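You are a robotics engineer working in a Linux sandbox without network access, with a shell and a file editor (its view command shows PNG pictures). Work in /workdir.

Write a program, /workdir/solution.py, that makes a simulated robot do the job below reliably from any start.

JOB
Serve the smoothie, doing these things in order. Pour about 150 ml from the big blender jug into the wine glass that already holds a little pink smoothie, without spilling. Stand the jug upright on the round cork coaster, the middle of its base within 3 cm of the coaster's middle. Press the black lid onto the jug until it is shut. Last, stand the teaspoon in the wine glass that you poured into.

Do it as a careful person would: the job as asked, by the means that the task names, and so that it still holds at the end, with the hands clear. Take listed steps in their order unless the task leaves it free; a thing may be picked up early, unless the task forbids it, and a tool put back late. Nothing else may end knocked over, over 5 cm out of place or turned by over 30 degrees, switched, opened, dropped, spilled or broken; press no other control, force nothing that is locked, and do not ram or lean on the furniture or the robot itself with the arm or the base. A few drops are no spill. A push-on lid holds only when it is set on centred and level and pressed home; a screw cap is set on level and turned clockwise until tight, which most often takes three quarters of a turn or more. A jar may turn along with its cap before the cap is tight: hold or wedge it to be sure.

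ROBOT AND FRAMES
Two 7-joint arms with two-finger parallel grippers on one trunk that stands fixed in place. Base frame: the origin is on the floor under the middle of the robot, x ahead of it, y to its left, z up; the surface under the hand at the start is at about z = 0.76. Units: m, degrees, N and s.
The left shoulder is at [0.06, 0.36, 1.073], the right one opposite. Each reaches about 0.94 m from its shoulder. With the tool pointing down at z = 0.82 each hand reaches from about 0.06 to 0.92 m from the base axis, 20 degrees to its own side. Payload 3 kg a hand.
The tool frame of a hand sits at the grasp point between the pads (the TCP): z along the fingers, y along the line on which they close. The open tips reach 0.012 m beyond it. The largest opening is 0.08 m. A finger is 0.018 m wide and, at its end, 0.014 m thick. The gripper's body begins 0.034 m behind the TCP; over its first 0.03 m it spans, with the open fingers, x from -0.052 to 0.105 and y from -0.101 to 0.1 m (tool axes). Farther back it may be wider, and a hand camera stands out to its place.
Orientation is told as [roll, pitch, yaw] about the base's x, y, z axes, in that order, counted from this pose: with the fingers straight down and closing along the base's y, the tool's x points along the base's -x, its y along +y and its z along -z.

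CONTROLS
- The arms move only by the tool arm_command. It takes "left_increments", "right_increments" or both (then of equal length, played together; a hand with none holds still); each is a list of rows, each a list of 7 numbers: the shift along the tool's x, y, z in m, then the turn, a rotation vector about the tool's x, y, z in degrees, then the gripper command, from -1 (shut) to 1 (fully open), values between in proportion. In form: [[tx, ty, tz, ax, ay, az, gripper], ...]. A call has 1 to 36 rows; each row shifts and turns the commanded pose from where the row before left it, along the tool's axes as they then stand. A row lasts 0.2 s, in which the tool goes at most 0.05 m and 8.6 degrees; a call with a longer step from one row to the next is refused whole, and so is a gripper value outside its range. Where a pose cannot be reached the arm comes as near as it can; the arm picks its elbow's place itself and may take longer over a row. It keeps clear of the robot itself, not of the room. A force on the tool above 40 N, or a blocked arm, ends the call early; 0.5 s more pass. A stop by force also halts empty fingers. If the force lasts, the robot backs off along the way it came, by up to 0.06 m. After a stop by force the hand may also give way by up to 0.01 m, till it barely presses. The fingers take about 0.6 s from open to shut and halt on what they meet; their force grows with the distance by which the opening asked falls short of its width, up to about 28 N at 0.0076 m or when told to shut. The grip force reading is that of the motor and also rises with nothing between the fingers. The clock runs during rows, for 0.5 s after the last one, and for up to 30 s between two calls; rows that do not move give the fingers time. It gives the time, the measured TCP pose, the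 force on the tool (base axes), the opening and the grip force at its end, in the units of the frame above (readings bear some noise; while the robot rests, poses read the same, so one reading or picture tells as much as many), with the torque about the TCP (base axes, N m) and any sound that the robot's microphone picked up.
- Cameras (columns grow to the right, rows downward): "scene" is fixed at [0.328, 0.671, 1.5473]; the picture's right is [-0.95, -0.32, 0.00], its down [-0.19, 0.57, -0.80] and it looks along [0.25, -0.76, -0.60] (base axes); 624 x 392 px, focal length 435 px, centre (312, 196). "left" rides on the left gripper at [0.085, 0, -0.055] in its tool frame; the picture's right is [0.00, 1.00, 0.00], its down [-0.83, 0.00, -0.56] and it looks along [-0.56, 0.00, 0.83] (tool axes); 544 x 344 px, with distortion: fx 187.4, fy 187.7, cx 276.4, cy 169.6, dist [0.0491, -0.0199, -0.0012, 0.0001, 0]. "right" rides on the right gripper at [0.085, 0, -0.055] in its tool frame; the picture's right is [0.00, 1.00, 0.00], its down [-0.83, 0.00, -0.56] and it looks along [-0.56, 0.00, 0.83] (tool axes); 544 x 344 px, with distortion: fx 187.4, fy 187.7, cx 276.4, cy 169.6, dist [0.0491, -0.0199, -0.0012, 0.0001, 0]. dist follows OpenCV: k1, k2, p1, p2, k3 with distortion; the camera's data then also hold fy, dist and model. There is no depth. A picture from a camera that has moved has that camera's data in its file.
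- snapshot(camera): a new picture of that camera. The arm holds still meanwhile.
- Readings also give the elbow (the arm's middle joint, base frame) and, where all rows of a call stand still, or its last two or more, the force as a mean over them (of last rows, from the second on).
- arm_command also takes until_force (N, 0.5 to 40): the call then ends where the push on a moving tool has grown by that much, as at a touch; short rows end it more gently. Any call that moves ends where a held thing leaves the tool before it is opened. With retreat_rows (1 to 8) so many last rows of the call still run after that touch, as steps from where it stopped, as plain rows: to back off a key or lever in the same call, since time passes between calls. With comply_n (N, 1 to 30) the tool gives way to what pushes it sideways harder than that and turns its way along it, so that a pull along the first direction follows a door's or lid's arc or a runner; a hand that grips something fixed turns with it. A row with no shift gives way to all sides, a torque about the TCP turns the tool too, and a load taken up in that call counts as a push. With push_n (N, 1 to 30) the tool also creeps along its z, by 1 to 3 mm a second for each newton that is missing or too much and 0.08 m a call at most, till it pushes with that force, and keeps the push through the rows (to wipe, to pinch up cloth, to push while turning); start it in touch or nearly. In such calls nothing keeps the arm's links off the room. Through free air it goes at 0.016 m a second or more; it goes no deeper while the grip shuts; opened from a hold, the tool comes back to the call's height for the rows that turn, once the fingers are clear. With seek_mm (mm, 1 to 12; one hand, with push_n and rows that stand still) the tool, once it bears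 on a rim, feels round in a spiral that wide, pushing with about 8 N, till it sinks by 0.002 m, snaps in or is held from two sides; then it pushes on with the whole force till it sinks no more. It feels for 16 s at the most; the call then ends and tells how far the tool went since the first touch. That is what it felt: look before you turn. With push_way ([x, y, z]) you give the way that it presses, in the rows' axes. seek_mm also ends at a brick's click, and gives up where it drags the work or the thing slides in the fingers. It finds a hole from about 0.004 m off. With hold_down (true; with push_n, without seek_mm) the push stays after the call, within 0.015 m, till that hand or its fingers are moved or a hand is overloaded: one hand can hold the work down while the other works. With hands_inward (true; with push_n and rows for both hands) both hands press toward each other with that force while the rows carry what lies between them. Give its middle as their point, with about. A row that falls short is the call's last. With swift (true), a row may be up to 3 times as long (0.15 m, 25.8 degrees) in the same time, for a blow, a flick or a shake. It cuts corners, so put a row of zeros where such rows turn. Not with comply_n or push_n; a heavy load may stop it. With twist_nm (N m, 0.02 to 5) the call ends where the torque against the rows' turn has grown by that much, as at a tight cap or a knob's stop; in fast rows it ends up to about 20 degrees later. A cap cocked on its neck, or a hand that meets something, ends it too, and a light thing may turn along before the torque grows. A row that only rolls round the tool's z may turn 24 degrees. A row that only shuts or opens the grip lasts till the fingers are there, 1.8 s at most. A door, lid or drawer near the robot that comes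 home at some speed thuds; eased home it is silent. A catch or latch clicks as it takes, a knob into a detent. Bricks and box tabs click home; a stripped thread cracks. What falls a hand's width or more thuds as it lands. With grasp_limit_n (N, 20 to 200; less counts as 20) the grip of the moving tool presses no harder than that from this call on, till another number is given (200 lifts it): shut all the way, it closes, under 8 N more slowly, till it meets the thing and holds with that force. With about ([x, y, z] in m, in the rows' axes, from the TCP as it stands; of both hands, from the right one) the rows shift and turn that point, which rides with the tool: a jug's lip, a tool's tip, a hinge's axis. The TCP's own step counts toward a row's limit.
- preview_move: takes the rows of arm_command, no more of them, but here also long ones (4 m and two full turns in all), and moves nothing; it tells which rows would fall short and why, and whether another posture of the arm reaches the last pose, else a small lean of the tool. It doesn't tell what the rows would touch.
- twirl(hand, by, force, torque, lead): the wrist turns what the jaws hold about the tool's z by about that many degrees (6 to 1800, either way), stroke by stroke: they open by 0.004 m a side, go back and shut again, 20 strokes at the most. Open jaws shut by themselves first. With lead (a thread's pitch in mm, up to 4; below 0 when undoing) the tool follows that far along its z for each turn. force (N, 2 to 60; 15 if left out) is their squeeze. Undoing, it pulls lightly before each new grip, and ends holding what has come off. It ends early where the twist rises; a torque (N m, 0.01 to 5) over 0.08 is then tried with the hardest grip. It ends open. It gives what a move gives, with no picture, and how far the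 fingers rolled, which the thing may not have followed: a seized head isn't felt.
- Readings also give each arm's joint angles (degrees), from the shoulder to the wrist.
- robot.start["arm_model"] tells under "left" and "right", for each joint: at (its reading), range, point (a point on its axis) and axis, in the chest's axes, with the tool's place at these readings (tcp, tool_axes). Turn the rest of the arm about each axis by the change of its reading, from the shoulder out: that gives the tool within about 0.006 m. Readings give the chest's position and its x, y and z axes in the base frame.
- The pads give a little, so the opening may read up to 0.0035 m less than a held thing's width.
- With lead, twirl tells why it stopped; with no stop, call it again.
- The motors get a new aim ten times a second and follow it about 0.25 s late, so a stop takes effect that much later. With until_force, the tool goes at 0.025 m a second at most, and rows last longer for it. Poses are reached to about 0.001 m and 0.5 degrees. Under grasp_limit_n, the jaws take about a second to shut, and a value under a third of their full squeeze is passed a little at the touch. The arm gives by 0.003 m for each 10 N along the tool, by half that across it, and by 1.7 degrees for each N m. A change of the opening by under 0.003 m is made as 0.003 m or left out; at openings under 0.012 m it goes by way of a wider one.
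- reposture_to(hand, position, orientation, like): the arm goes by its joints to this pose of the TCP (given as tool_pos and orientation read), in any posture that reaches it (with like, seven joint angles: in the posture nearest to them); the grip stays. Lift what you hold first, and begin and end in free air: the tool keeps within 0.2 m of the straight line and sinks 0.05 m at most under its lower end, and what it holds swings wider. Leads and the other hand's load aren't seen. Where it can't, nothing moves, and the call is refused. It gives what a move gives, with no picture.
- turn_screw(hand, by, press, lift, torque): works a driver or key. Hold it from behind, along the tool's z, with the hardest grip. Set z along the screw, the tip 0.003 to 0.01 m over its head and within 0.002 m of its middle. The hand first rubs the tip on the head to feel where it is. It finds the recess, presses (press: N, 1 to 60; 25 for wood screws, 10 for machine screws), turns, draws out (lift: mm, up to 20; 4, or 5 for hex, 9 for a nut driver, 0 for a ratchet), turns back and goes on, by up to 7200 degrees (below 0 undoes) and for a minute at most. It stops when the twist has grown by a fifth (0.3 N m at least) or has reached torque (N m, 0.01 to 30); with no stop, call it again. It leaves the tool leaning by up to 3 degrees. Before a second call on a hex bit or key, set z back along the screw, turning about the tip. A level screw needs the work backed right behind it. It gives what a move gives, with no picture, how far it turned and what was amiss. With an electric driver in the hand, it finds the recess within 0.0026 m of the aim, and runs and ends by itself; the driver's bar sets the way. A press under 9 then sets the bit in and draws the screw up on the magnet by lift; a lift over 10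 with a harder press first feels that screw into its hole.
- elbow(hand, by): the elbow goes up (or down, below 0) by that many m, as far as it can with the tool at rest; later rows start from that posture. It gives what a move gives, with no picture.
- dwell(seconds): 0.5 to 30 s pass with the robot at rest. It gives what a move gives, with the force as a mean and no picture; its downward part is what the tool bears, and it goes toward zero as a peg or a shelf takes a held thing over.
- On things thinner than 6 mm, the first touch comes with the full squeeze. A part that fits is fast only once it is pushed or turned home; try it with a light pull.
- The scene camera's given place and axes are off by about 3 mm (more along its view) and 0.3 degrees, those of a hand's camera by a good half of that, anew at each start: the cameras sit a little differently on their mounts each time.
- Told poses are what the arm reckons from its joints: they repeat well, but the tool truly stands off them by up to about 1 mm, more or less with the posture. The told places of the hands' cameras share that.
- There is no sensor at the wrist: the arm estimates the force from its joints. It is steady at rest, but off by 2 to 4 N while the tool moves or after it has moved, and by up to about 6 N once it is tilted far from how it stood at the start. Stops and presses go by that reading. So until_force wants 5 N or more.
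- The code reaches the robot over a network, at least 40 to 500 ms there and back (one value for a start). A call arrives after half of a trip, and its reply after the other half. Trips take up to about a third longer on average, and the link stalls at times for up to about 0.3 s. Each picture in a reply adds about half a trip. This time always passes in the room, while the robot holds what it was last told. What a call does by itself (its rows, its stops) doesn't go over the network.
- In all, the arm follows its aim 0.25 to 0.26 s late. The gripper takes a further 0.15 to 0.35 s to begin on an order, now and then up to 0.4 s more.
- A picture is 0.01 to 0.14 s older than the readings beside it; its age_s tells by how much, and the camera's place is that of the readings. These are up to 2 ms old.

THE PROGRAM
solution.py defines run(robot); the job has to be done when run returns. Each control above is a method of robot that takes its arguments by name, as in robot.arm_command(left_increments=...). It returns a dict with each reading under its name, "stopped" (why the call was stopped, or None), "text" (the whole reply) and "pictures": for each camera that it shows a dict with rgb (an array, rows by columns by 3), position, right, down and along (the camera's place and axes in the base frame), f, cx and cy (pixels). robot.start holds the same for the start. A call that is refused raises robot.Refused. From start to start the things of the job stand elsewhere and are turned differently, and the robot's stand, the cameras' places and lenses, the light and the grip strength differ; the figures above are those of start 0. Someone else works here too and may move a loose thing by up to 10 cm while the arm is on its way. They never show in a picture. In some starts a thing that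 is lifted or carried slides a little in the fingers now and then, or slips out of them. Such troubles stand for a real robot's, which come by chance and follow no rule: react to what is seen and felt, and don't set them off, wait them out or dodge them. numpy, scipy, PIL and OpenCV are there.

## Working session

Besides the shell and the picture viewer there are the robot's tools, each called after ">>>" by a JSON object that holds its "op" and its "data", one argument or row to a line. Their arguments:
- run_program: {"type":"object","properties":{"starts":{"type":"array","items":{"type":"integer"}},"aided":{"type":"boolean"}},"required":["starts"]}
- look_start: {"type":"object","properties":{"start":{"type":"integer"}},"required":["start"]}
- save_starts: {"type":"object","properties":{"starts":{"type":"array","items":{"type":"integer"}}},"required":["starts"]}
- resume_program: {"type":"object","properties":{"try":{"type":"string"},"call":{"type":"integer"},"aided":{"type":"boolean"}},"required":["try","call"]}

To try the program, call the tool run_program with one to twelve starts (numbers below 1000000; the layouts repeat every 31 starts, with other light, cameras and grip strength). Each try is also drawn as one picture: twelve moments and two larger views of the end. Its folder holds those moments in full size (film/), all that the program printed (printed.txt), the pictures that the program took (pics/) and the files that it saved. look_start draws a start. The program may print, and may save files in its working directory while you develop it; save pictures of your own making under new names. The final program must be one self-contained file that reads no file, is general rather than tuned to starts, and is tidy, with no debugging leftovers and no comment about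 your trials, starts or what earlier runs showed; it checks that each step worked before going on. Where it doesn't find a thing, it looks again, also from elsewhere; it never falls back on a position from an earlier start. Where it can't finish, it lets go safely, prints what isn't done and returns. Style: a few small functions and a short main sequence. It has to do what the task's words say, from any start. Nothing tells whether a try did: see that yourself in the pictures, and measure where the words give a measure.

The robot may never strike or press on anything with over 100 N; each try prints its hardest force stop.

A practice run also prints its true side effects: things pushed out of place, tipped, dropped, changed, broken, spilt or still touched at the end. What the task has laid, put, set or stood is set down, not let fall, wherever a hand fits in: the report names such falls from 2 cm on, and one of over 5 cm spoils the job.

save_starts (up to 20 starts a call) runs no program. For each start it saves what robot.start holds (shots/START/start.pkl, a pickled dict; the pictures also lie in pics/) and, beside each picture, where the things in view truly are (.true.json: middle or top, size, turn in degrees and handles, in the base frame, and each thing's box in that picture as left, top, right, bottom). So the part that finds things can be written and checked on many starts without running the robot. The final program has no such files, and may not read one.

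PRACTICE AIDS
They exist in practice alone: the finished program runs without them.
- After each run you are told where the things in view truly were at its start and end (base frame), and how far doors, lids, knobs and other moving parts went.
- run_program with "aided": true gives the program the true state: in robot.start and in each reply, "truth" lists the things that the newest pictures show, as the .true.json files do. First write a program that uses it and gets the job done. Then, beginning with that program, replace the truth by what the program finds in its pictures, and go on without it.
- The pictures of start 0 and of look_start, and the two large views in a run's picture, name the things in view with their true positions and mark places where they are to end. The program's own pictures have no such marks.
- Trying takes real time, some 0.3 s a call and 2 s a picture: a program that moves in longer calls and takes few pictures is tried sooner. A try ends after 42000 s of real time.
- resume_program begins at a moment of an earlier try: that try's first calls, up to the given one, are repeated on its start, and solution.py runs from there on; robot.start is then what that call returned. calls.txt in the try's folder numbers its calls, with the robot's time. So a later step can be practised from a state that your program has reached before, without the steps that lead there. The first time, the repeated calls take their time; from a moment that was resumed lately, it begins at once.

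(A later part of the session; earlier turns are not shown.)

```bash
cd /workdir; cat -n src/40_steps.py | sed -n 1,290p
```

```text
     1	
     2	
     3	# ---------------------------------------------------------------- looking around
     4	
     5	# x, y, z and heading for the left hand, and mirrored for the right: all out of the other arm's way
     6	LOOKOUTS = [(0.34, 0.38, 1.32, -10), (0.62, 0.42, 1.25, -70), (0.3, 0.5, 1.2, -40), (0.5, 0.55, 1.3, -50)]
     7	
     8	
     9	class Job:
    10	    """The arms, and what is known so far."""
    11	
    12	    def __init__(self, robot):
    13	        self.arms = self.left, self.right = Arm(robot, "left"), Arm(robot, "right")
    14	        self.jug = self.lid = None  # where they last stood on the table
    15	        self.aloft = False  # whether the left hand has the jug
    16	        self.level, self.wanted = A_LITTLE, None  # the height of the smoothie in the glass, and the ml to be in it
    17	
    18	    def without_jug(self, views):
    19	        jug = self.left.pose @ self.left.hold if self.aloft else self.jug
    20	        for view in views:
    21	            view.hide(jug.place(rings([0.055, 0.075], [0.0, 0.225])))
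    22	        return views
    23	
    24	    def find_glass(self, views):
    25	        """Find the glass, with the jug masked, which is just as pink."""
    26	        return find_glass(self.without_jug(views), self.level)
    27	
    28	    def jug_in_place(self, *arms):
    29	        """The jug's exact pose as these hands see it; None if it isn't about where it should be."""
    30	        jug = find_jug([arm.look() for arm in arms], self.jug.at[2], self.jug)
    31	        return jug if jug and apart(jug.at, self.jug.at) < 0.016 else None
    32	
    33	    def jug_posts(self):
    34	        return [(self.jug.at, 0.066), (self.jug.at - 0.11 * self.jug.axes[:, 0], 0.022)]
    35	
    36	
    37	def locate(arm, finder, name):
    38	    """Find a thing with this hand's camera: from where it is, else from other places."""
    39	    thing = finder([arm.look()])
    40	    for x, y, z, heading in LOOKOUTS:
    41	        if thing is None:
    42	            arm.come(down([x, -arm.sign * y, z], -arm.sign * heading))
    43	            thing = finder([arm.look()])
    44	    if thing is None:
    45	        raise Failed(f"the {name} was not found")
    46	    return thing
    47	
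    48	
    49	def close_in(arm, finder, name, approach, thing=None):
    50	    """Approach a thing and look again, till it is still as it was last seen."""
    51	    thing = thing or locate(arm, finder, name)
    52	    for _ in range(5):
    53	        approach(thing)
    54	        there, before, thing = arm.pose, thing, locate(arm, finder, name)
    55	        distance, angle = before.gap(thing)
    56	        if distance < 0.015 and angle < 10:
    57	            if apart(there.at, arm.pose.at) > 0.01:
    58	                approach(thing)
    59	            return thing
    60	    raise Failed(f"the {name} was never seen twice in one place")
    61	
    62	
    63	def survey(left, right):
    64	    """Look down on the middle of the table, to learn where there is room."""
    65	    right.look()
    66	    right.park()
    67	    for spot in ([0.48, 0.14, 1.3], [0.67, 0.1, 1.21]):
    68	        left.come(down(spot, -10))
    69	        left.look()
    70	
    71	
    72	# ---------------------------------------------------------------- handling the jug
    73	
    74	def side_grip(roll, skew):
    75	    return Pose([-0.119, -0.003, 0.145], turn(-skew * UP) @ turn(-roll * Y) @ np.c_[UP, X, Y])
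    76	
    77	
    78	# Grips on the handle, in the jug's frame. The jug is too heavy to stay upright in a plain PINCH, which
    79	# holds it only when tipped, near its balance; rolled fingers JAM the handle and carry it upright.
    80	TOP_GRIP, PINCH, JAM = down([-0.1, 0, 0.2]), side_grip(5, 19), side_grip(40, 16)
    81	LIP, TOE = np.array([0.069, 0, 0.225]), np.array([0.047, 0, 0])
    82	BALANCE = 55  # the tilt at which the pinched jug leaves the table
    83	CARRY = 0.995  # height of the jug's foot on its way
    84	# Points that the jug needs free to stand and to tip over its toe.
    85	SWEEP = np.r_[0.035 * ROUND[::6], [[x, y, z] for x in np.linspace(0.12, 0.24, 5)
    86	                                   for y in np.linspace(-0.06, 0.06, 5) for z in (0.55 * x + 0.01, 0.18)]]
    87	
    88	
    89	def handy(left, place, share=0.0):
    90	    """A heading for the spout that suits the left arm at this place; shares of -1 and 1 are its limits."""
    91	    reach = left.reach(place)
    92	    middle = left.bearing(place) + np.interp(reach, [0.4, 0.6, 0.8], [25, -8, -35])
    93	    return middle + share * np.interp(reach, [0.63, 0.8], [25, 8])
    94	
    95	
    96	def leaning(stand, tilt):
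    97	    """The jug's pose when it is tipped over its toe from a standing pose."""
    98	    axes = stand.axes @ turn(tilt * Y)
    99	    return Pose(stand.at + (stand.axes - axes) @ TOE, axes)
   100	
   101	
   102	def tipping_place(job, glass):
   103	    """A standing pose where the jug has room to tip: if it may be, the place it was lifted from."""
   104	    left, right = job.arms
   105	    places = np.r_[[job.jug.at], np.mgrid[0.42:0.68:0.02, -0.16:0.2:0.02, TABLE:TABLE:1j].reshape(3, -1).T]
   106	    places, shares = np.repeat(places, 9, 0), np.tile(np.linspace(-1, 1, 9), len(places))
   107	    stands = Pose(places, turn(handy(left, places, shares)[:, None] * UP))
   108	    points = stands.place(SWEEP)
   109	    room = np.max([view.room(points) for view in left.overviews + right.overviews], 0)
   110	    room[apart(points, job.jug.at) < 0.045] = 1
   111	    room = np.min([room, apart(points, glass.at) - 0.05, points[..., 1] + 0.26], (0, 2))
   112	    away = apart(places, job.jug.at)
   113	    best = np.argmax(np.minimum(room, 0.025) - 0.003 * shares ** 2 - 0.007 * (away > 0) - 0.005 * away)
   114	    print("PLACE", places[best], shares[best], room[best].round(3), room[:9].max().round(3))  # DEBUG
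   115	    return Pose(stands.at[best], stands.axes[best])
   116	
   117	
   118	def over_handle(right, jug):
   119	    grip = jug @ TOP_GRIP
   120	    return down(grip.at + 0.1 * UP, right.can_head(jug.heading, grip.at))
   121	
   122	
   123	def inspect_jug(job):
   124	    """Find the standing jug's pose from close above."""
   125	    left, right = job.arms
   126	    floor = job.jug.at[2] if job.jug else TABLE
   127	    left.park()
   128	    job.jug = close_in(right, lambda views: find_jug(views, floor), "jug",
   129	                       lambda jug: right.come(over_handle(right, jug)), job.jug)
   130	
   131	
   132	def turn_jug(job):
   133	    """Turn the jug where it stands, by the top of its handle, till the left hand can take it."""
   134	    left, right = job.arms
   135	    for _ in range(4):
   136	        jug, wanted = job.jug, handy(left, job.jug.at)
   137	        if handy(left, jug.at, -1.2) < jug.heading < handy(left, jug.at, 1.2):
   138	            return
   139	        hover = over_handle(right, jug)
   140	        wanted = right.can_head(wanted, (standing(jug.at, wanted) @ TOP_GRIP).at)
   141	        right.jaws(0.066)
   142	        right.come(hover)
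   143	        if not right.feel(hover + -0.1 * UP, 8):
   144	            right.jaws(0)
   145	            if right.width > 0.012:
   146	                headings = np.linspace(right.can_head(jug.heading, hover.at), wanted, 36)
   147	                right.go(*[standing(jug.at, heading) @ TOP_GRIP for heading in headings])
   148	                job.jug = standing(jug.at, wanted)
   149	        right.let_go(0.066)
   150	        inspect_jug(job)
   151	    raise Failed("the jug could not be turned")
   152	
   153	
   154	def grasp_jug(job, grip, tilt):
   155	    """Shut the left hand on the handle of the standing jug, for carrying it at this tilt."""
   156	    def put_back():
   157	        carry_over(job, job.jug, tilt)
   158	        set_down(job, job.jug, tilt)
   159	
   160	    left, right = job.arms
   161	    for _ in range(4):
   162	        turn_jug(job)
   163	        right.park(job.jug.at)
   164	        left.jaws(0.06)
   165	        left.come((job.jug @ grip).backed(0.07))
   166	        if seen := job.jug_in_place(left, right):
   167	            left.go((seen @ grip).backed(0.05))
   168	            if not left.feel(seen @ grip, 10):
   169	                with suppress(Failed):
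   170	                    left.take(seen, (0.015, 0.05), put_back)
   171	                    job.jug, job.aloft = seen, True
   172	                    return
   173	            left.let_go()
   174	        inspect_jug(job)
   175	    raise Failed("the jug's handle could not be grasped")
   176	
   177	
   178	def see_held_jug(left, right):
   179	    """Measure how the jug now hangs in the left hand."""
   180	    follow([left.look(), right.look()], left)
   181	
   182	
   183	def carry_over(job, stand, tilt):
   184	    """Raise the jug, and take it to high above a standing pose."""
   185	    left, right = job.arms
   186	    right.park(stand.at)
   187	    held = left.pose @ left.hold
   188	    above = leaning(Pose(at_height(stand.at, CARRY), stand.axes), tilt)
   189	    left.carry(Pose(at_height(held.at, max(held.at[2], above.at[2])), held.axes), above, pace=0.6)
   190	
   191	
   192	def lower_over(job, stand, tilt, height):
   193	    see_held_jug(*job.arms)
   194	    job.left.carry(leaning(stand + height * UP, tilt), pace=0.5)
   195	
   196	
   197	def set_down(job, stand, tilt):
   198	    """Lower the jug till its toe touches, right it, and let go."""
   199	    left = job.left
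   200	    if (left.pose @ left.hold).at[2] > TABLE + 0.18:
   201	        lower_over(job, stand, tilt, 0.1)
   202	    lower_over(job, stand, tilt, 0.015)
   203	    if not left.feel(left.pose + -0.04 * UP, 7):
   204	        raise Failed("the jug did not touch down")
   205	    if tilt:
   206	        gap = (left.pose @ left.hold).place(TOE[None])[0, 2] - stand.at[2]
   207	        left.carry(*[leaning(stand + s * gap * UP, s * tilt) for s in np.linspace(1, 0, 13)[1:]], pace=0.5)
   208	    job.jug, job.aloft = stand, False
   209	    left.let_go()
   210	
   211	
   212	def pick_up_upright(job):
   213	    left, right = job.arms
   214	    grasp_jug(job, JAM, 0)
   215	    left.go(left.pose + 0.03 * UP, pace=0.15)
   216	    see_held_jug(left, right)
   217	    left.carry(Pose(at_height(job.jug.at, CARRY), job.jug.axes), pace=0.5)
   218	    see_held_jug(left, right)
   219	
   220	
   221	def pick_up_tipped(job):
   222	    """Move the jug to where it has room, tip it over its toe till it hangs in balance, and lift it."""
   223	    left, right = job.arms
   224	    inspect_jug(job)
   225	    for _ in range(3):
   226	        pick_up_upright(job)
   227	        stand = tipping_place(job, locate(right, job.find_glass, "glass"))
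   228	        carry_over(job, stand, 0)
   229	        set_down(job, stand, 0)
   230	        grasp_jug(job, PINCH, BALANCE)
   231	        if apart(job.jug.at, stand.at) < 0.02:
   232	            left.carry(*[leaning(job.jug, tilt) for tilt in np.linspace(0, BALANCE, 13)[1:]], pace=0.5)
   233	            return carry_over(job, job.jug, BALANCE)
   234	        job.aloft = False
   235	        left.let_go()
   236	    raise Failed("the jug did not stay where it was put")
   237	
   238	
   239	def stand_jug(job):
   240	    """Right the jug on the bare table, as that would drag the coaster, and carry it there upright."""
   241	    def stand_on(coaster):
   242	        return standing(coaster.at, handy(left, coaster.at))
   243	
   244	    def approach(coaster):
   245	        carry_over(job, stand_on(coaster), 0)
   246	        right.come(right.watching(coaster.at, stand_on(coaster).heading - 45, 0.3, 1.13, 20))
   247	        lower_over(job, stand_on(coaster), 0, 0.1)
   248	
   249	    left, right = job.arms
   250	    if job.aloft:
   251	        left.put_back()
   252	    else:
   253	        inspect_jug(job)
   254	    for _ in range(3):
   255	        pick_up_upright(job)
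   256	        coaster = close_in(right, find_coaster, "coaster", approach)
   257	        set_down(job, stand_on(coaster), 0)
   258	        side_view = right.look()
   259	        inspect_jug(job)
   260	        print("JUG OFF COASTER", job.jug.at - coaster.at)  # DEBUG
   261	        strays = [find_coaster([view]) for view in job.without_jug([side_view, right.look()])]
   262	        if apart(job.jug.at, coaster.at) < 0.018 and not any(c and 0.03 < apart(c.at, coaster.at) < 0.12 for c in strays):
   263	            return
   264	    raise Failed("the jug would not stand on the coaster")
   265	
   266	
   267	# ---------------------------------------------------------------- pouring
   268	
   269	SERVING = 150  # ml
   270	# The lip holds the smoothie back, and then lets it go in a gush that only tipping back cuts off.
   271	GUSH = 40  # ml a second
   272	DASH = 7  # degrees of tipping back
   273	
   274	
   275	def spouting(glass, heading, tilt):
   276	    """The jug's pose with its lip just over the glass."""
   277	    axes = standing(glass.at, heading, tilt).axes
   278	    lip = glass.at - 0.012 * toward(heading) + (0.222 + 0.001 * max(0.0, 70 - tilt)) * UP
   279	    return Pose(lip - axes @ LIP, axes)
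   280	
   281	
   282	def pouring_heading(left, glass):
   283	    return left.bearing(glass.at) + np.interp(left.reach(glass.at), [0.87, 0.96], [-14, -28])
   284	
   285	
   286	def dash(left, shift, further, seconds):
   287	    """Shift the jug, tip it about its lip, wait, and tip it back to `further` degrees beyond where it was."""
   288	    steps = [0] + [(DASH + further) / 4] * 4 + [0] * round(seconds / 0.2) + [-DASH / 2] * 2 + [0] * 2
   289	    rows = np.c_[np.zeros((len(steps), 3)), np.outer(steps, left.hold.axes[:, 1])]
   290	    rows[0, :3] = shift @ left.pose.axes
```

```bash
cd /workdir; cat -n src/40_steps.py | sed -n 290,540p
```

```text
   290	    rows[0, :3] = shift @ left.pose.axes
   291	    if stopped := left.command(rows, about=left.hold.place(LIP[None])[0].tolist())["stopped"]:
   292	        raise Failed(f"the pouring hand was {stopped}")
   293	
   294	
   295	def pour_dashes(job, glass, heading):
   296	    """Pour in dashes, each a little steeper and too short to overshoot, for as long as the glass is there."""
   297	    left, right = job.arms
   298	    for _ in range(24):
   299	        views = [left.look(), right.look()]
   300	        follow(views, left)
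   301	        if not (seen := measure_glass(views[1], glass, job.level)):
   302	            return
   303	        glass, job.level = seen
   304	        job.wanted = job.wanted or millilitres(job.level) + SERVING
   305	        held, missing = left.pose @ left.hold, job.wanted - millilitres(job.level)
   306	        miss = (spouting(glass, heading, held.tilt).place(LIP[None]) - held.place(LIP[None]))[0]
   307	        print("POUR tilt %.1f missing %.0f miss" % (held.tilt, missing), (miss * 1000).round())  # DEBUG
   308	        if missing < 10 or held.tilt > 90:
   309	            return
   310	        if np.linalg.norm(miss) > 0.018:
   311	            left.carry(spouting(glass, heading, held.tilt), pace=0.3)
   312	        else:
   313	            dash(left, 0.7 * miss, np.clip(missing / 25, 2, 4), np.clip(missing / GUSH - 0.5, 0, 2))
   314	
   315	
   316	def pour(job):
   317	    def approach(glass):
   318	        heading = pouring_heading(left, glass)
   319	        right.park(glass.at)
   320	        left.carry(spouting(glass, heading, 58) + 0.11 * UP, pace=0.6)
   321	        right.come(right.watching(glass.at, heading - 62, 0.21, 1.09, 50))
   322	
   323	    left, right = job.arms
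   324	    if not job.jug:
   325	        survey(left, right)
   326	    pick_up_tipped(job)
   327	    for _ in range(3):
   328	        glass = close_in(right, job.find_glass, "glass", approach)
   329	        heading = pouring_heading(left, glass)
   330	        for height in (0.04, 0.0):
   331	            see_held_jug(left, right)
   332	            left.carry(spouting(glass, heading, 60) + height * UP, pace=0.5)
   333	        pour_dashes(job, glass, heading)
   334	        left.carry(spouting(glass, heading, 60), spouting(glass, heading, 58) + 0.02 * UP, pace=0.5)
   335	        if job.wanted and millilitres(job.level) > job.wanted - 20:
   336	            return
   337	    raise Failed("too little came out of the jug")
   338	
   339	
   340	# ---------------------------------------------------------------- the lid
   341	
   342	KNOB = 0.035  # height of the grip on the knob over the lid's foot
   343	ON_RIM = 0.223  # the lid's height over the jug's foot when it is caught on the rim
   344	PROBES = np.r_[np.zeros((1, 3)), 0.003 * ROUND[::6], 0.006 * ROUND[::3]]
   345	
   346	
   347	def take_lid(job):
   348	    def approach(lid):
   349	        left.rise(1.06)
   350	        left.come(left.roomiest(lid.at + 0.13 * UP, 0, 90, job.jug_posts() + [(glass.at, 0.04)])[0])
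   351	
   352	    left = job.left
   353	    left.park()
   354	    glass = locate(left, job.find_glass, "glass")
   355	    left.jaws(0.08)
   356	    job.lid = close_in(left, find_lid, "lid", approach)
   357	    grip = Pose(job.lid.at + KNOB * UP, left.pose.axes)
   358	    left.go(grip + 0.08 * UP)
   359	    left.ease(grip)
   360	    left.take(job.lid, (0.034, 0.044), lambda: left.lay_down(grip))
   361	    left.rise(1.1)
   362	
   363	
   364	def press_lid(left, seat):
   365	    """Lower the lid toward this pose, and press it if it sinks in; tells whether it snapped shut."""
   366	    left.rise(seat.at[2] + KNOB + 0.012)
   367	    left.carry(seat + 0.01 * UP)
   368	    left.heard = ""
   369	    left.feel((seat + -0.02 * UP) @ left.hold.inverse(), 8)
   370	    if not left.holding:
   371	        raise Failed("the lid left the fingers")
   372	    sunk = seat.at[2] - (left.pose @ left.hold).at[2]
   373	    if sunk > 0.003:
   374	        left.command([np.zeros(6)] * 15, push_n=30)
   375	    print("LID sunk %.4f" % sunk, ((left.pose @ left.hold).at - seat.at).round(4), left.heard)  # DEBUG
   376	    return "snap" in left.heard
   377	
   378	
   379	def sight_rim(job):
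   380	    """The jug's exact pose, seen from where the lid goes on; if it has left the coaster, it is put back."""
   381	    left, right = job.arms
   382	    for _ in range(2):
   383	        left.park()
   384	        right.come(right.watching(job.jug.at, -100, 0.24, 1.14, 25))
   385	        left.come(down(job.jug.at + 0.33 * UP))
   386	        if jug := job.jug_in_place(left, right):
   387	            return jug
   388	        stand_jug(job)
   389	    raise Failed("the jug does not stay on the coaster")
   390	
   391	
   392	def shut_jug(job):
   393	    """Hold the lid over the jug, and try it at and around the middle till it snaps shut."""
   394	    left, right = job.arms
   395	    middle = sight_rim(job).at
   396	    middle = middle - 0.0015 * toward(left.bearing(middle))  # the arm gives way outward as it presses
   397	    take_lid(job)
   398	    left.carry(standing(at_height(middle, 1.065), 0), standing(middle + (ON_RIM + 0.04) * UP, 0))
   399	    if not job.jug_in_place(right):
   400	        raise Failed("the jug has been moved")
   401	    follow([left.look()], left, LID, [0.005, 0, 0, 0, 0, 0])
   402	    print("LID hold", left.hold.at.round(4))  # DEBUG
   403	    if not any(press_lid(left, standing(middle + probe + ON_RIM * UP, 0)) for probe in PROBES):
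   404	        raise Failed("the lid did not snap shut")
   405	    left.let_go(0.08)
   406	    left.park()
   407	
   408	
   409	# ---------------------------------------------------------------- the spoon
   410	
   411	HANDOVER = down([0.52, 0, 1.15], 80, 50)
   412	SPOON_END = np.array([-0.053, 0, 0.011])  # where the left hand takes over, in the right hand's frame
   413	SPOON_REACH = 0.128  # from there to the tip of the bowl
   414	LEAN = 10  # degrees off the upright at which the spoon goes into the glass
   415	
   416	
   417	def spoon_grip(right, spoon, posts):
   418	    """A grip at the spoon's middle if the hand has room for it, else the roomiest one; tells which it is."""
   419	    grips = [right.roomiest(spoon.place(np.array([[x, 0, 0.0135]]))[0], spoon.heading + flip, 48, posts)
   420	             for flip in (0, 180) for x in (0.005, 0.05, -0.045)]
   421	    proper = grips[0][1] > 0.004
   422	    return (grips[0] if proper else max(grips, key=lambda grip: grip[1]))[0], proper
   423	
   424	
   425	def take_spoon(job):
   426	    """Pinch the lying spoon with the right hand; if it lies too close to something, first pull it clear."""
   427	    def approach(spoon):
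   428	        right.come(right.aloft(down(spoon.at), 1.22))
   429	        posts.extend((at, 0.037) for at in find_glassware(right.look(), spoon.at))
   430	        right.come(spoon_grip(right, spoon, posts)[0] + 0.1 * UP)
   431	
   432	    right, posts = job.right, job.jug_posts()
   433	    right.park()
   434	    right.jaws(0.05)
   435	    spoon = find_spoon([right.look()]) or find_spoon([job.left.look()])
   436	    for _ in range(3):
   437	        spoon = close_in(right, find_spoon, "spoon", approach, spoon)
   438	        grip, proper = spoon_grip(right, spoon, posts)
   439	        print("SPOON skew", round(wrapped(grip.heading - spoon.heading)), proper, [p[0].round(3) for p in posts[2:]])  # DEBUG
   440	        right.come(grip + 0.09 * UP)
   441	        if right.feel(grip, 7) and right.pose.at[2] > grip.at[2] + 0.004:
   442	            raise Failed("the hand met something on its way to the spoon")
   443	        if proper:
   444	            right.take(spoon, (0.001, 0.012), lambda: right.lay_down(grip))
   445	            return spoon
   446	        pull = -0.08 * toward(right.bearing(spoon.at))
   447	        right.jaws(0)
   448	        right.ease(grip + pull)
   449	        right.let_go(0.05)
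   450	        spoon += pull
   451	    raise Failed("the hand has no room at the spoon")
   452	
   453	
   454	def hand_over_spoon(job, spoon, tip):
   455	    """Pass the spoon to the left hand, so that it hangs nearly upright when that hand is tipped by `tip`."""
   456	    left, right = job.arms
   457	    end = down(HANDOVER.place(SPOON_END[None])[0], 80, 50 - 90 - tip + LEAN)
   458	    right.come(HANDOVER)
   459	    left.jaws(0.04)
   460	    left.come(end.backed(0.06))
   461	    left.go(end, pace=0.4)
   462	    left.take(spoon, (0.001, 0.014), lambda: left.lay_down(down(job.lid.at + [-0.06, 0, 0.07], 0, 50 - tip + LEAN)))
   463	    right.let_go(0.048)
   464	    left.go(left.pose + [0, 0.15, 0.06])
   465	    right.park()
   466	
   467	
   468	def stand_spoon(job):
   469	    def dipped(glass, height):
   470	        """The left hand's pose with the spoon's tip at this height, in line with the glass."""
   471	        heading = left.bearing(glass.at)
   472	        along = down(glass.at, heading, LEAN).axes[:, 2]
   473	        return down(glass.at + height * UP - SPOON_REACH * along, heading + 180, -tip)
   474	
   475	    def approach(glass):
   476	        short = -(tip - 10) / 800 * toward(left.bearing(glass.at))  # so that the fingers don't hide the glass
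   477	        left.come(dipped(glass, 0.3) + short, 1.25)
   478	        left.go(dipped(glass, 0.26) + short, pace=0.5)
   479	
   480	    left, right = job.arms
   481	    left.park()
   482	    glass = locate(left, job.find_glass, "glass")
   483	    tip = np.interp(left.reach(glass.at), [0.74, 0.95], [10, 57])
   484	    hand_over_spoon(job, take_spoon(job), tip)
   485	    for _ in range(3):
   486	        glass = close_in(left, job.find_glass, "glass", approach, glass)
   487	        left.go(dipped(glass, 0.22), dipped(glass, 0.125), pace=0.3)
   488	        left.feel(dipped(glass, 0.1), 5)
   489	        if smoothie_at(left.look(), glass, job.level):
   490	            break
   491	        left.go(dipped(glass, 0.26), pace=0.3)
   492	    else:
   493	        raise Failed("the spoon did not get into the glass")
   494	    left.let_go(0.04)
   495	    left.jaws(0.08)
   496	    left.park(glass.at)
   497	    locate(left, job.find_glass, "glass")
   498	    if find_spoon([left.look()]) or find_spoon([right.look()]):
   499	        raise Failed("the spoon lies on the table")
   500	
   501	
   502	# ---------------------------------------------------------------- the job
   503	
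   504	STEPS = [(pour, "pouring 150 ml into the glass"), (stand_jug, "standing the jug on the coaster"),
   505	         (shut_jug, "pressing the lid on"), (stand_spoon, "standing the spoon in the glass")]
   506	
   507	
   508	def recover(job):
   509	    """Put back what the hands still hold, and get them clear."""
   510	    for arm in sorted(job.arms, key=lambda arm: arm.holding):
   511	        with suppress(Failed, arm.robot.Refused):
   512	            if arm.holding:
   513	                arm.put_back()
   514	            elif arm.pose.at[2] < CLEAR - 0.01 or arm.width < 0.03:
   515	                arm.let_go()
   516	            arm.park()
   517	    job.aloft = job.aloft and job.left.holding
   518	
   519	
   520	def attempt(step, job):
   521	    for _ in range(4):
   522	        try:
   523	            step(job)
   524	            return True
   525	        except (Failed, job.left.robot.Refused) as trouble:
   526	            print(f"Trouble: {trouble}.")
   527	            recover(job)
   528	    return False
   529	
   530	
   531	def run(robot):
   532	    job = Job(robot)
   533	    for done, (step, _) in enumerate(STEPS):
   534	        if not attempt(step, job):
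   535	            print("Not done: " + "; ".join(name for _, name in STEPS[done:]) + ".")
   536	            return
   537	    print("The smoothie is served.")
```

```bash
cd /workdir; cat mk.sh; for f in ed.py log.py quiet.py aid.py x9.py x13.py show.sh v1.py v2.py v3.py v4.py v5.py v6.py; do echo "=== $f"; cat dev/$f; done; ls; ls runs | tail -30
```

```text
#!/bin/bash
cd /workdir; cat src/*.py "$@" > solution.py; python3 -m py_compile solution.py
=== ed.py
def sub(f,a,b):
    s=open(f).read(); assert s.count(a)==1,(f,a,s.count(a)); open(f,'w').write(s.replace(a,b))
def cut(f,a,b,new):
    s=open(f).read(); i=s.index(a); j=s.index(b,i); open(f,'w').write(s[:i]+new+s[j:])
V,A,R,J,S=('/workdir/src/'+n for n in('10_view.py','20_arm.py','30_round.py','35_jug.py','40_steps.py'))
=== log.py

# ---- practice only: logging
import pickle, sys, traceback
np.set_printoptions(precision=4, suppress=True, linewidth=200)
LOG=[]; ARMS={}; NCALL=[0]
def _stack(): return '>'.join(f.name for f in traceback.extract_stack() if f.name not in('<module>','_stack','call','look','run','_run','<lambda>','<listcomp>') and 'solution' in f.filename)
class Spy:
    def __init__(s,r): s.r=r; s.start=r.start; s.Refused=r.Refused; s.last=r.start
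    def __getattr__(s,n):
        def call(**kw):
            NCALL[0]+=1
            try: r=getattr(s.r,n)(**kw)
            except s.r.Refused as e: print('REFUSED',NCALL[0],n,e,str(kw)[:0]); raise
            s.last={**s.last,**r}
            if n=='snapshot':
                p=r['pictures'][kw['camera']]; p['truth']=r.get('truth'); p['n']=NCALL[0]
                LOG.append(dict(n=NCALL[0],cam=kw['camera'],where=_stack(),r={k:v for k,v in s.last.items() if k not in('pictures','text','arm_model')},pic={k:v for k,v in p.items() if k!='rgb'},shift=ARMS[kw['camera']].shift if kw['camera'] in ARMS else None,hold=None if 'left' not in ARMS or ARMS['left'].hold is None else (ARMS['left'].hold.at,ARMS['left'].hold.axes)))
            elif n!='preview_move':
                h=kw.get('hand') or ('right' if 'right_increments' in kw else 'left')
                print('  %3d %5.1f'%(NCALL[0],r['time']),_stack(),h[0],len(kw.get(h+'_increments',[])),'p',r[h+'_tool_pos'],'q',[round(x) for x in r[h+'_joint angles']],'F',r[h+'_contact_force'],'w',r[h+'_gripper_width'],r[h+'_gripper_force'],r.get('stopped') and 'STOP '+r['stopped'][:70] or '',r.get('heard') and 'HEARD %s'%r['heard'] or '')
            return r
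        return call
_init=Arm.__init__
def _i(s,robot,side): _init(s,robot,side); ARMS[side]=s; print('shift',side,s.shift)
Arm.__init__=_i
_run=run
def run(robot):
    try: _run(Spy(robot))
    except Exception as e: print('FAILED',repr(e)); traceback.print_exc(file=sys.stdout)
    finally: pickle.dump(LOG,open('log.pkl','wb'))
FIT=[0]
def believed(pose,fit,least):
    FIT[0]=fit; name=sys._getframe(1).f_code.co_name; p=pose[0] if isinstance(pose,tuple) else pose
    print('      %s fit %.2f'%(name,fit),'' if fit>least else 'NO',p.at.round(3),'%.0f'%p.heading)
    return pose if fit>least else None
=== quiet.py

import builtins
_f=open('full.txt','w')
def print(*a,**k):
    k.pop('file',None); builtins.print(*a,file=_f,flush=True,**k)
    if a and isinstance(a[0],str) and not a[0].startswith(('  ','shift')): builtins.print(*a,**k)
=== aid.py

# ---- practice only: truth in place of the finders
def _t(views,name,ok=lambda t:True):
    for v in views:
        for t in v.picture['truth'] or []:
            if t['name']==name and ok(t): return t
def jugfull(t):
    from scipy.optimize import least_squares
    c=np.array(t['centre']); d=np.array(t['handles'][0])-c
    M=lambda x: turn(x[0]*UP)@turn(x[1]*Y)@turn(x[2]*X)
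    def res(x):
        R=M(x)
        return np.r_[(R@[-0.088,0,0.042]-d)/0.0005,((x[0]-t['yaw']+180)%360-180)/0.3*max(0.1,abs(np.cos(np.radians(x[1])))),(np.degrees(np.arccos(min(1,R[2,2])))-t['tilt'])/0.3,x[2]/20]
    R=M(least_squares(res,[t['yaw'],t['tilt']*0.9,0.5]).x)
    return Pose(c+R@[0.031,0,-0.1125],R)
def true_jug(views,*a):
    t=_t(views,'blender jug')
    return t and standing(np.array(t['centre'])+0.031*toward(t['yaw'])-0.1125*UP,t['yaw'])
def true_hold(views,left):
    t=_t(views,'blender jug')
    if t is None: print('no jug truth'); return left.hold
    J=jugfull(t); h=left.pose.inverse()@J; g=h.inverse()
    print('        jug tilt %.1f heading %.1f'%(J.tilt,J.heading),'tcp',g.at,'z',g.axes[:,2].round(2),'y',g.axes[:,1].round(2),'w',left.width)
    return h
def true_glass(views,*a):
    t=_t(views,'wine glass',lambda t:not(t['yaw']==-90 and t['centre'][1]<-0.15))
    return t and standing(at_height(t['centre'],TABLE),0)
def true_coaster(views):
    t=_t(views,'coaster')
    return t and standing(at_height(t['centre'],TABLE+0.006),0)
def true_lid(views):
    t=_t(views,'blender lid')
    return t and standing(at_height(t['handles'][0],TABLE),0)
def true_spoon(views):
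    t=_t(views,'teaspoon')
    return t and standing(at_height(t['centre'],TABLE),t['yaw']+180)
=== x9.py

def _job(robot):
    global camera_shift
    camera_shift=lambda *a: np.zeros(3)
    robot.start={**robot.start,'pictures':{'left':None,'right':None}}
    job=Job(robot)
    for a in job.arms: a.opening=0 if a.width<0.045 else a.width
    return job
def _run(robot):
    job=_job(robot); job.right.park(); job.jug=true_jug([job.right.look()])
    print('spoon',attempt(stand_spoon,job))
=== x13.py

def _tell(job,tag):
    l=job.left; v=job.right.look(); J=jugfull(_t([v],'blender jug')); g=J.inverse()@l.pose
    r=l.robot.last
    print('T',tag,'tilt %.1f head %.1f'%(J.tilt,J.heading),'toe',J.place(TOE[None])[0].round(3),'tcp',(g.at*1000).round(),'w',l.width,'F',r['left_contact_force'],'M',r['left_moment'])
    return J
def _run(robot):
    job=_job(robot); l=job.left; l.opening=0
    J=_tell(job,'start'); job.jug=standing(at_height(J.at,TABLE),J.heading); l.hold=l.pose.inverse()@job.jug
    for rep in range(2):
        for a,b in ((0,30),(30,45),(45,55)):
            l.command(l.rows([leaning(job.jug,t)@l.hold.inverse() for t in np.linspace(a,b,5)[1:]],0.5)); _tell(job,'tip %d'%b)
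        for dz in (0.005,0.01,0.02):
            l.command(l.rows([l.pose+dz*UP],0.15)); _tell(job,'up %g'%dz)
        l.command(l.rows([l.pose+0.2*UP],0.6)); J=_tell(job,'high')
        robot.dwell(seconds=10); J=_tell(job,'dwell')
        l.hold=l.pose.inverse()@J; job.aloft=True
        set_down(job,job.jug,55)
        J=_tell(job,'down'); job.jug=standing(at_height(J.at,TABLE),J.heading)
        if rep==0:
            l.go((job.jug@PINCH).backed(0.05)); l.feel(job.jug@PINCH,10); l.take(job.jug,(0.015,0.05),None); _tell(job,'regrip')
=== show.sh
#!/bin/bash
# show.sh run [from] [to]: compact log
awk -v a=${2:-0} -v b=${3:-9999} '{ if ($0 ~ /^ +[0-9]+ +[0-9.]+ /) n=$1; if (n+0>=a && n+0<=b) print }' /workdir/runs/$1/full.txt | sed -E 's/>go>command//; s/>command//; s/([a-z_]+>)+([a-z_]+>[a-z_]+) /\2 /; s/, / /g; s/STOP stopped in row/STOP/' | cut -c1-${W:-175}
=== v1.py
from lab import *
run=sys.argv[1]; pats=sys.argv[2].split(','); ims=[]
for e in load_run(run):
    if any((p==str(e['n'])) if p.isdigit() else (p in e['where']) for p in pats): ims.append(label(cv2.imread(e['file']),'%d %s %s'%(e['n'],e['cam'],e['where'][-40:])))
grid(ims[-int(sys.argv[4]) if len(sys.argv)>4 else 0:],int(sys.argv[3]) if len(sys.argv)>3 else 3)
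=== v2.py
from jugdata import *
for e in load_run(sys.argv[1]):
    if int(sys.argv[2])<=e['n']<=int(sys.argv[3]):
        J=jug_truth(e)
        if J is None: continue
        g=J.inverse()@pose_of(G,e['r'],'left')
        print(e['n'],e['cam'],e['where'][-40:],J.at,'h %.1f t %.1f'%(J.heading,J.tilt),'tcp',(g.at*1000).round(1) if np.linalg.norm(g.at)<0.3 else '')
=== v3.py
from jugdata import *
for run in sys.argv[1:]:
  out=[]; last=''
  for e in load_run(run):
    if e['cam']!='left' or e['hold'] is None: continue
    J=jug_truth(e)
    if J is None: continue
    T=pose_of(G,e['r'],'left'); g=J.inverse()@T
    if np.linalg.norm(g.at)>0.25: continue
    bar=(T.inverse()@J).place(handle_line()); k=np.argmin(np.linalg.norm(bar,axis=1)); d=unit(bar[k+1]-bar[k-1]); c=bar[k]-d*bar[k,0]/d[0]
    out.append('%d:t%.0f w%.0f z%.0f h%.0f'%(e['n'],J.tilt,e['r']['left_gripper_width']*1000,c[2]*1000,g.at[2]*1000))
  print(run,' | '.join(out))
=== v4.py
from lab import *
run=sys.argv[1]; names=sys.argv[2].split(','); last={}
for e in load_run(run):
    for t in e['pic']['truth'] or []:
        if any(n in t['name'] for n in names):
            k=t['name']+str(t['yaw']==-90 and t['centre'][1]<-0.15); v=(t['centre'],t['yaw'],t.get('tilt'))
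            if last.get(k)!=v: print(e['n'],e['cam'],e['where'][-45:],t['name'],*v); last[k]=v
=== v5.py
from jugdata import *
LIP, TOE = np.array([0.069, 0, 0.225]), np.array([0.047, 0, 0])
for run in sys.argv[1:]:
  L=load_run(run)
  for a,b in zip(L,L[1:]):
    if a['cam']=='left' and b['cam']=='right' and b['n']==a['n']+1 and a['hold'] is not None:
        J=jug_truth(a) or jug_truth(b)
        if J is None: continue
        class A: pass
        arm=A(); arm.pose=pose_of(G,a['r'],'left'); arm.hold=Pose(*a['hold']); prior=arm.pose@arm.hold
        views=[view_of(G,a),view_of(G,b)]
        E,fit=adjust(views,JUG,prior,arm.pose,(0.01,0.003,0.006,10,10,10))
        d=lambda P,p:((P.place(p[None])-J.place(p[None]))[0]@standing(J.at,J.heading).axes*1000).round().astype(int)
        print(run[:3],a['n'],a['where'].split('>')[-2][:12],'tilt %.1f est %.1f prior %.1f'%(J.tilt,E.tilt,prior.tilt),'toe',d(E,TOE),'lip',d(E,LIP),'prior toe',d(prior,TOE),'fit %.2f'%fit,'true toe',J.place(TOE[None])[0].round(3))
=== v6.py
from jugdata import *
for run in sys.argv[1:]:
  out=[]
  for e in load_run(run):
    if e['cam']!='left' or e['hold'] is None: continue
    J=jug_truth(e)
    if J is None: continue
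    T=pose_of(G,e['r'],'left'); g=J.inverse()@T
    if np.linalg.norm(g.at)>0.25 or J.tilt>30: continue
    z=g.axes[:,2]; skew=np.degrees(np.arctan2(z[0],z[1])); dip=np.degrees(np.arcsin(z[2]))
    u=(T.inverse()@J).axes[:,2]; roll=np.degrees(np.arctan2(u[1],u[0]))
    side=np.degrees(np.arcsin(J.axes[2,1]))
    out.append('%d:t%.0f s%.0f|w%.0f sk%.0f dip%.0f ro%.0f'%(e['n'],J.tilt,side,e['r']['left_gripper_width']*1000,skew,dip,roll))
  print(run,'%.0fN'%e['r']['left_gripper_force'],'  '.join(out))
__pycache__
dev
mk.sh
pics
runs
shots
solution.py
src
start0
v
030_start4
030_start6
031_start21
031_start6
032_start21
033_start21
034_start21
035_start21
036_start21
037_start11
037_start2
038_start2
039_start33
039_start42
040_start42
040_start50
040_start52
040_start59
041_start42
041_start45
041_start52
041_start60
042_start52
042_start65
042_start70
042_start72
042_start77
042_start92
043_start70
044_start70
```

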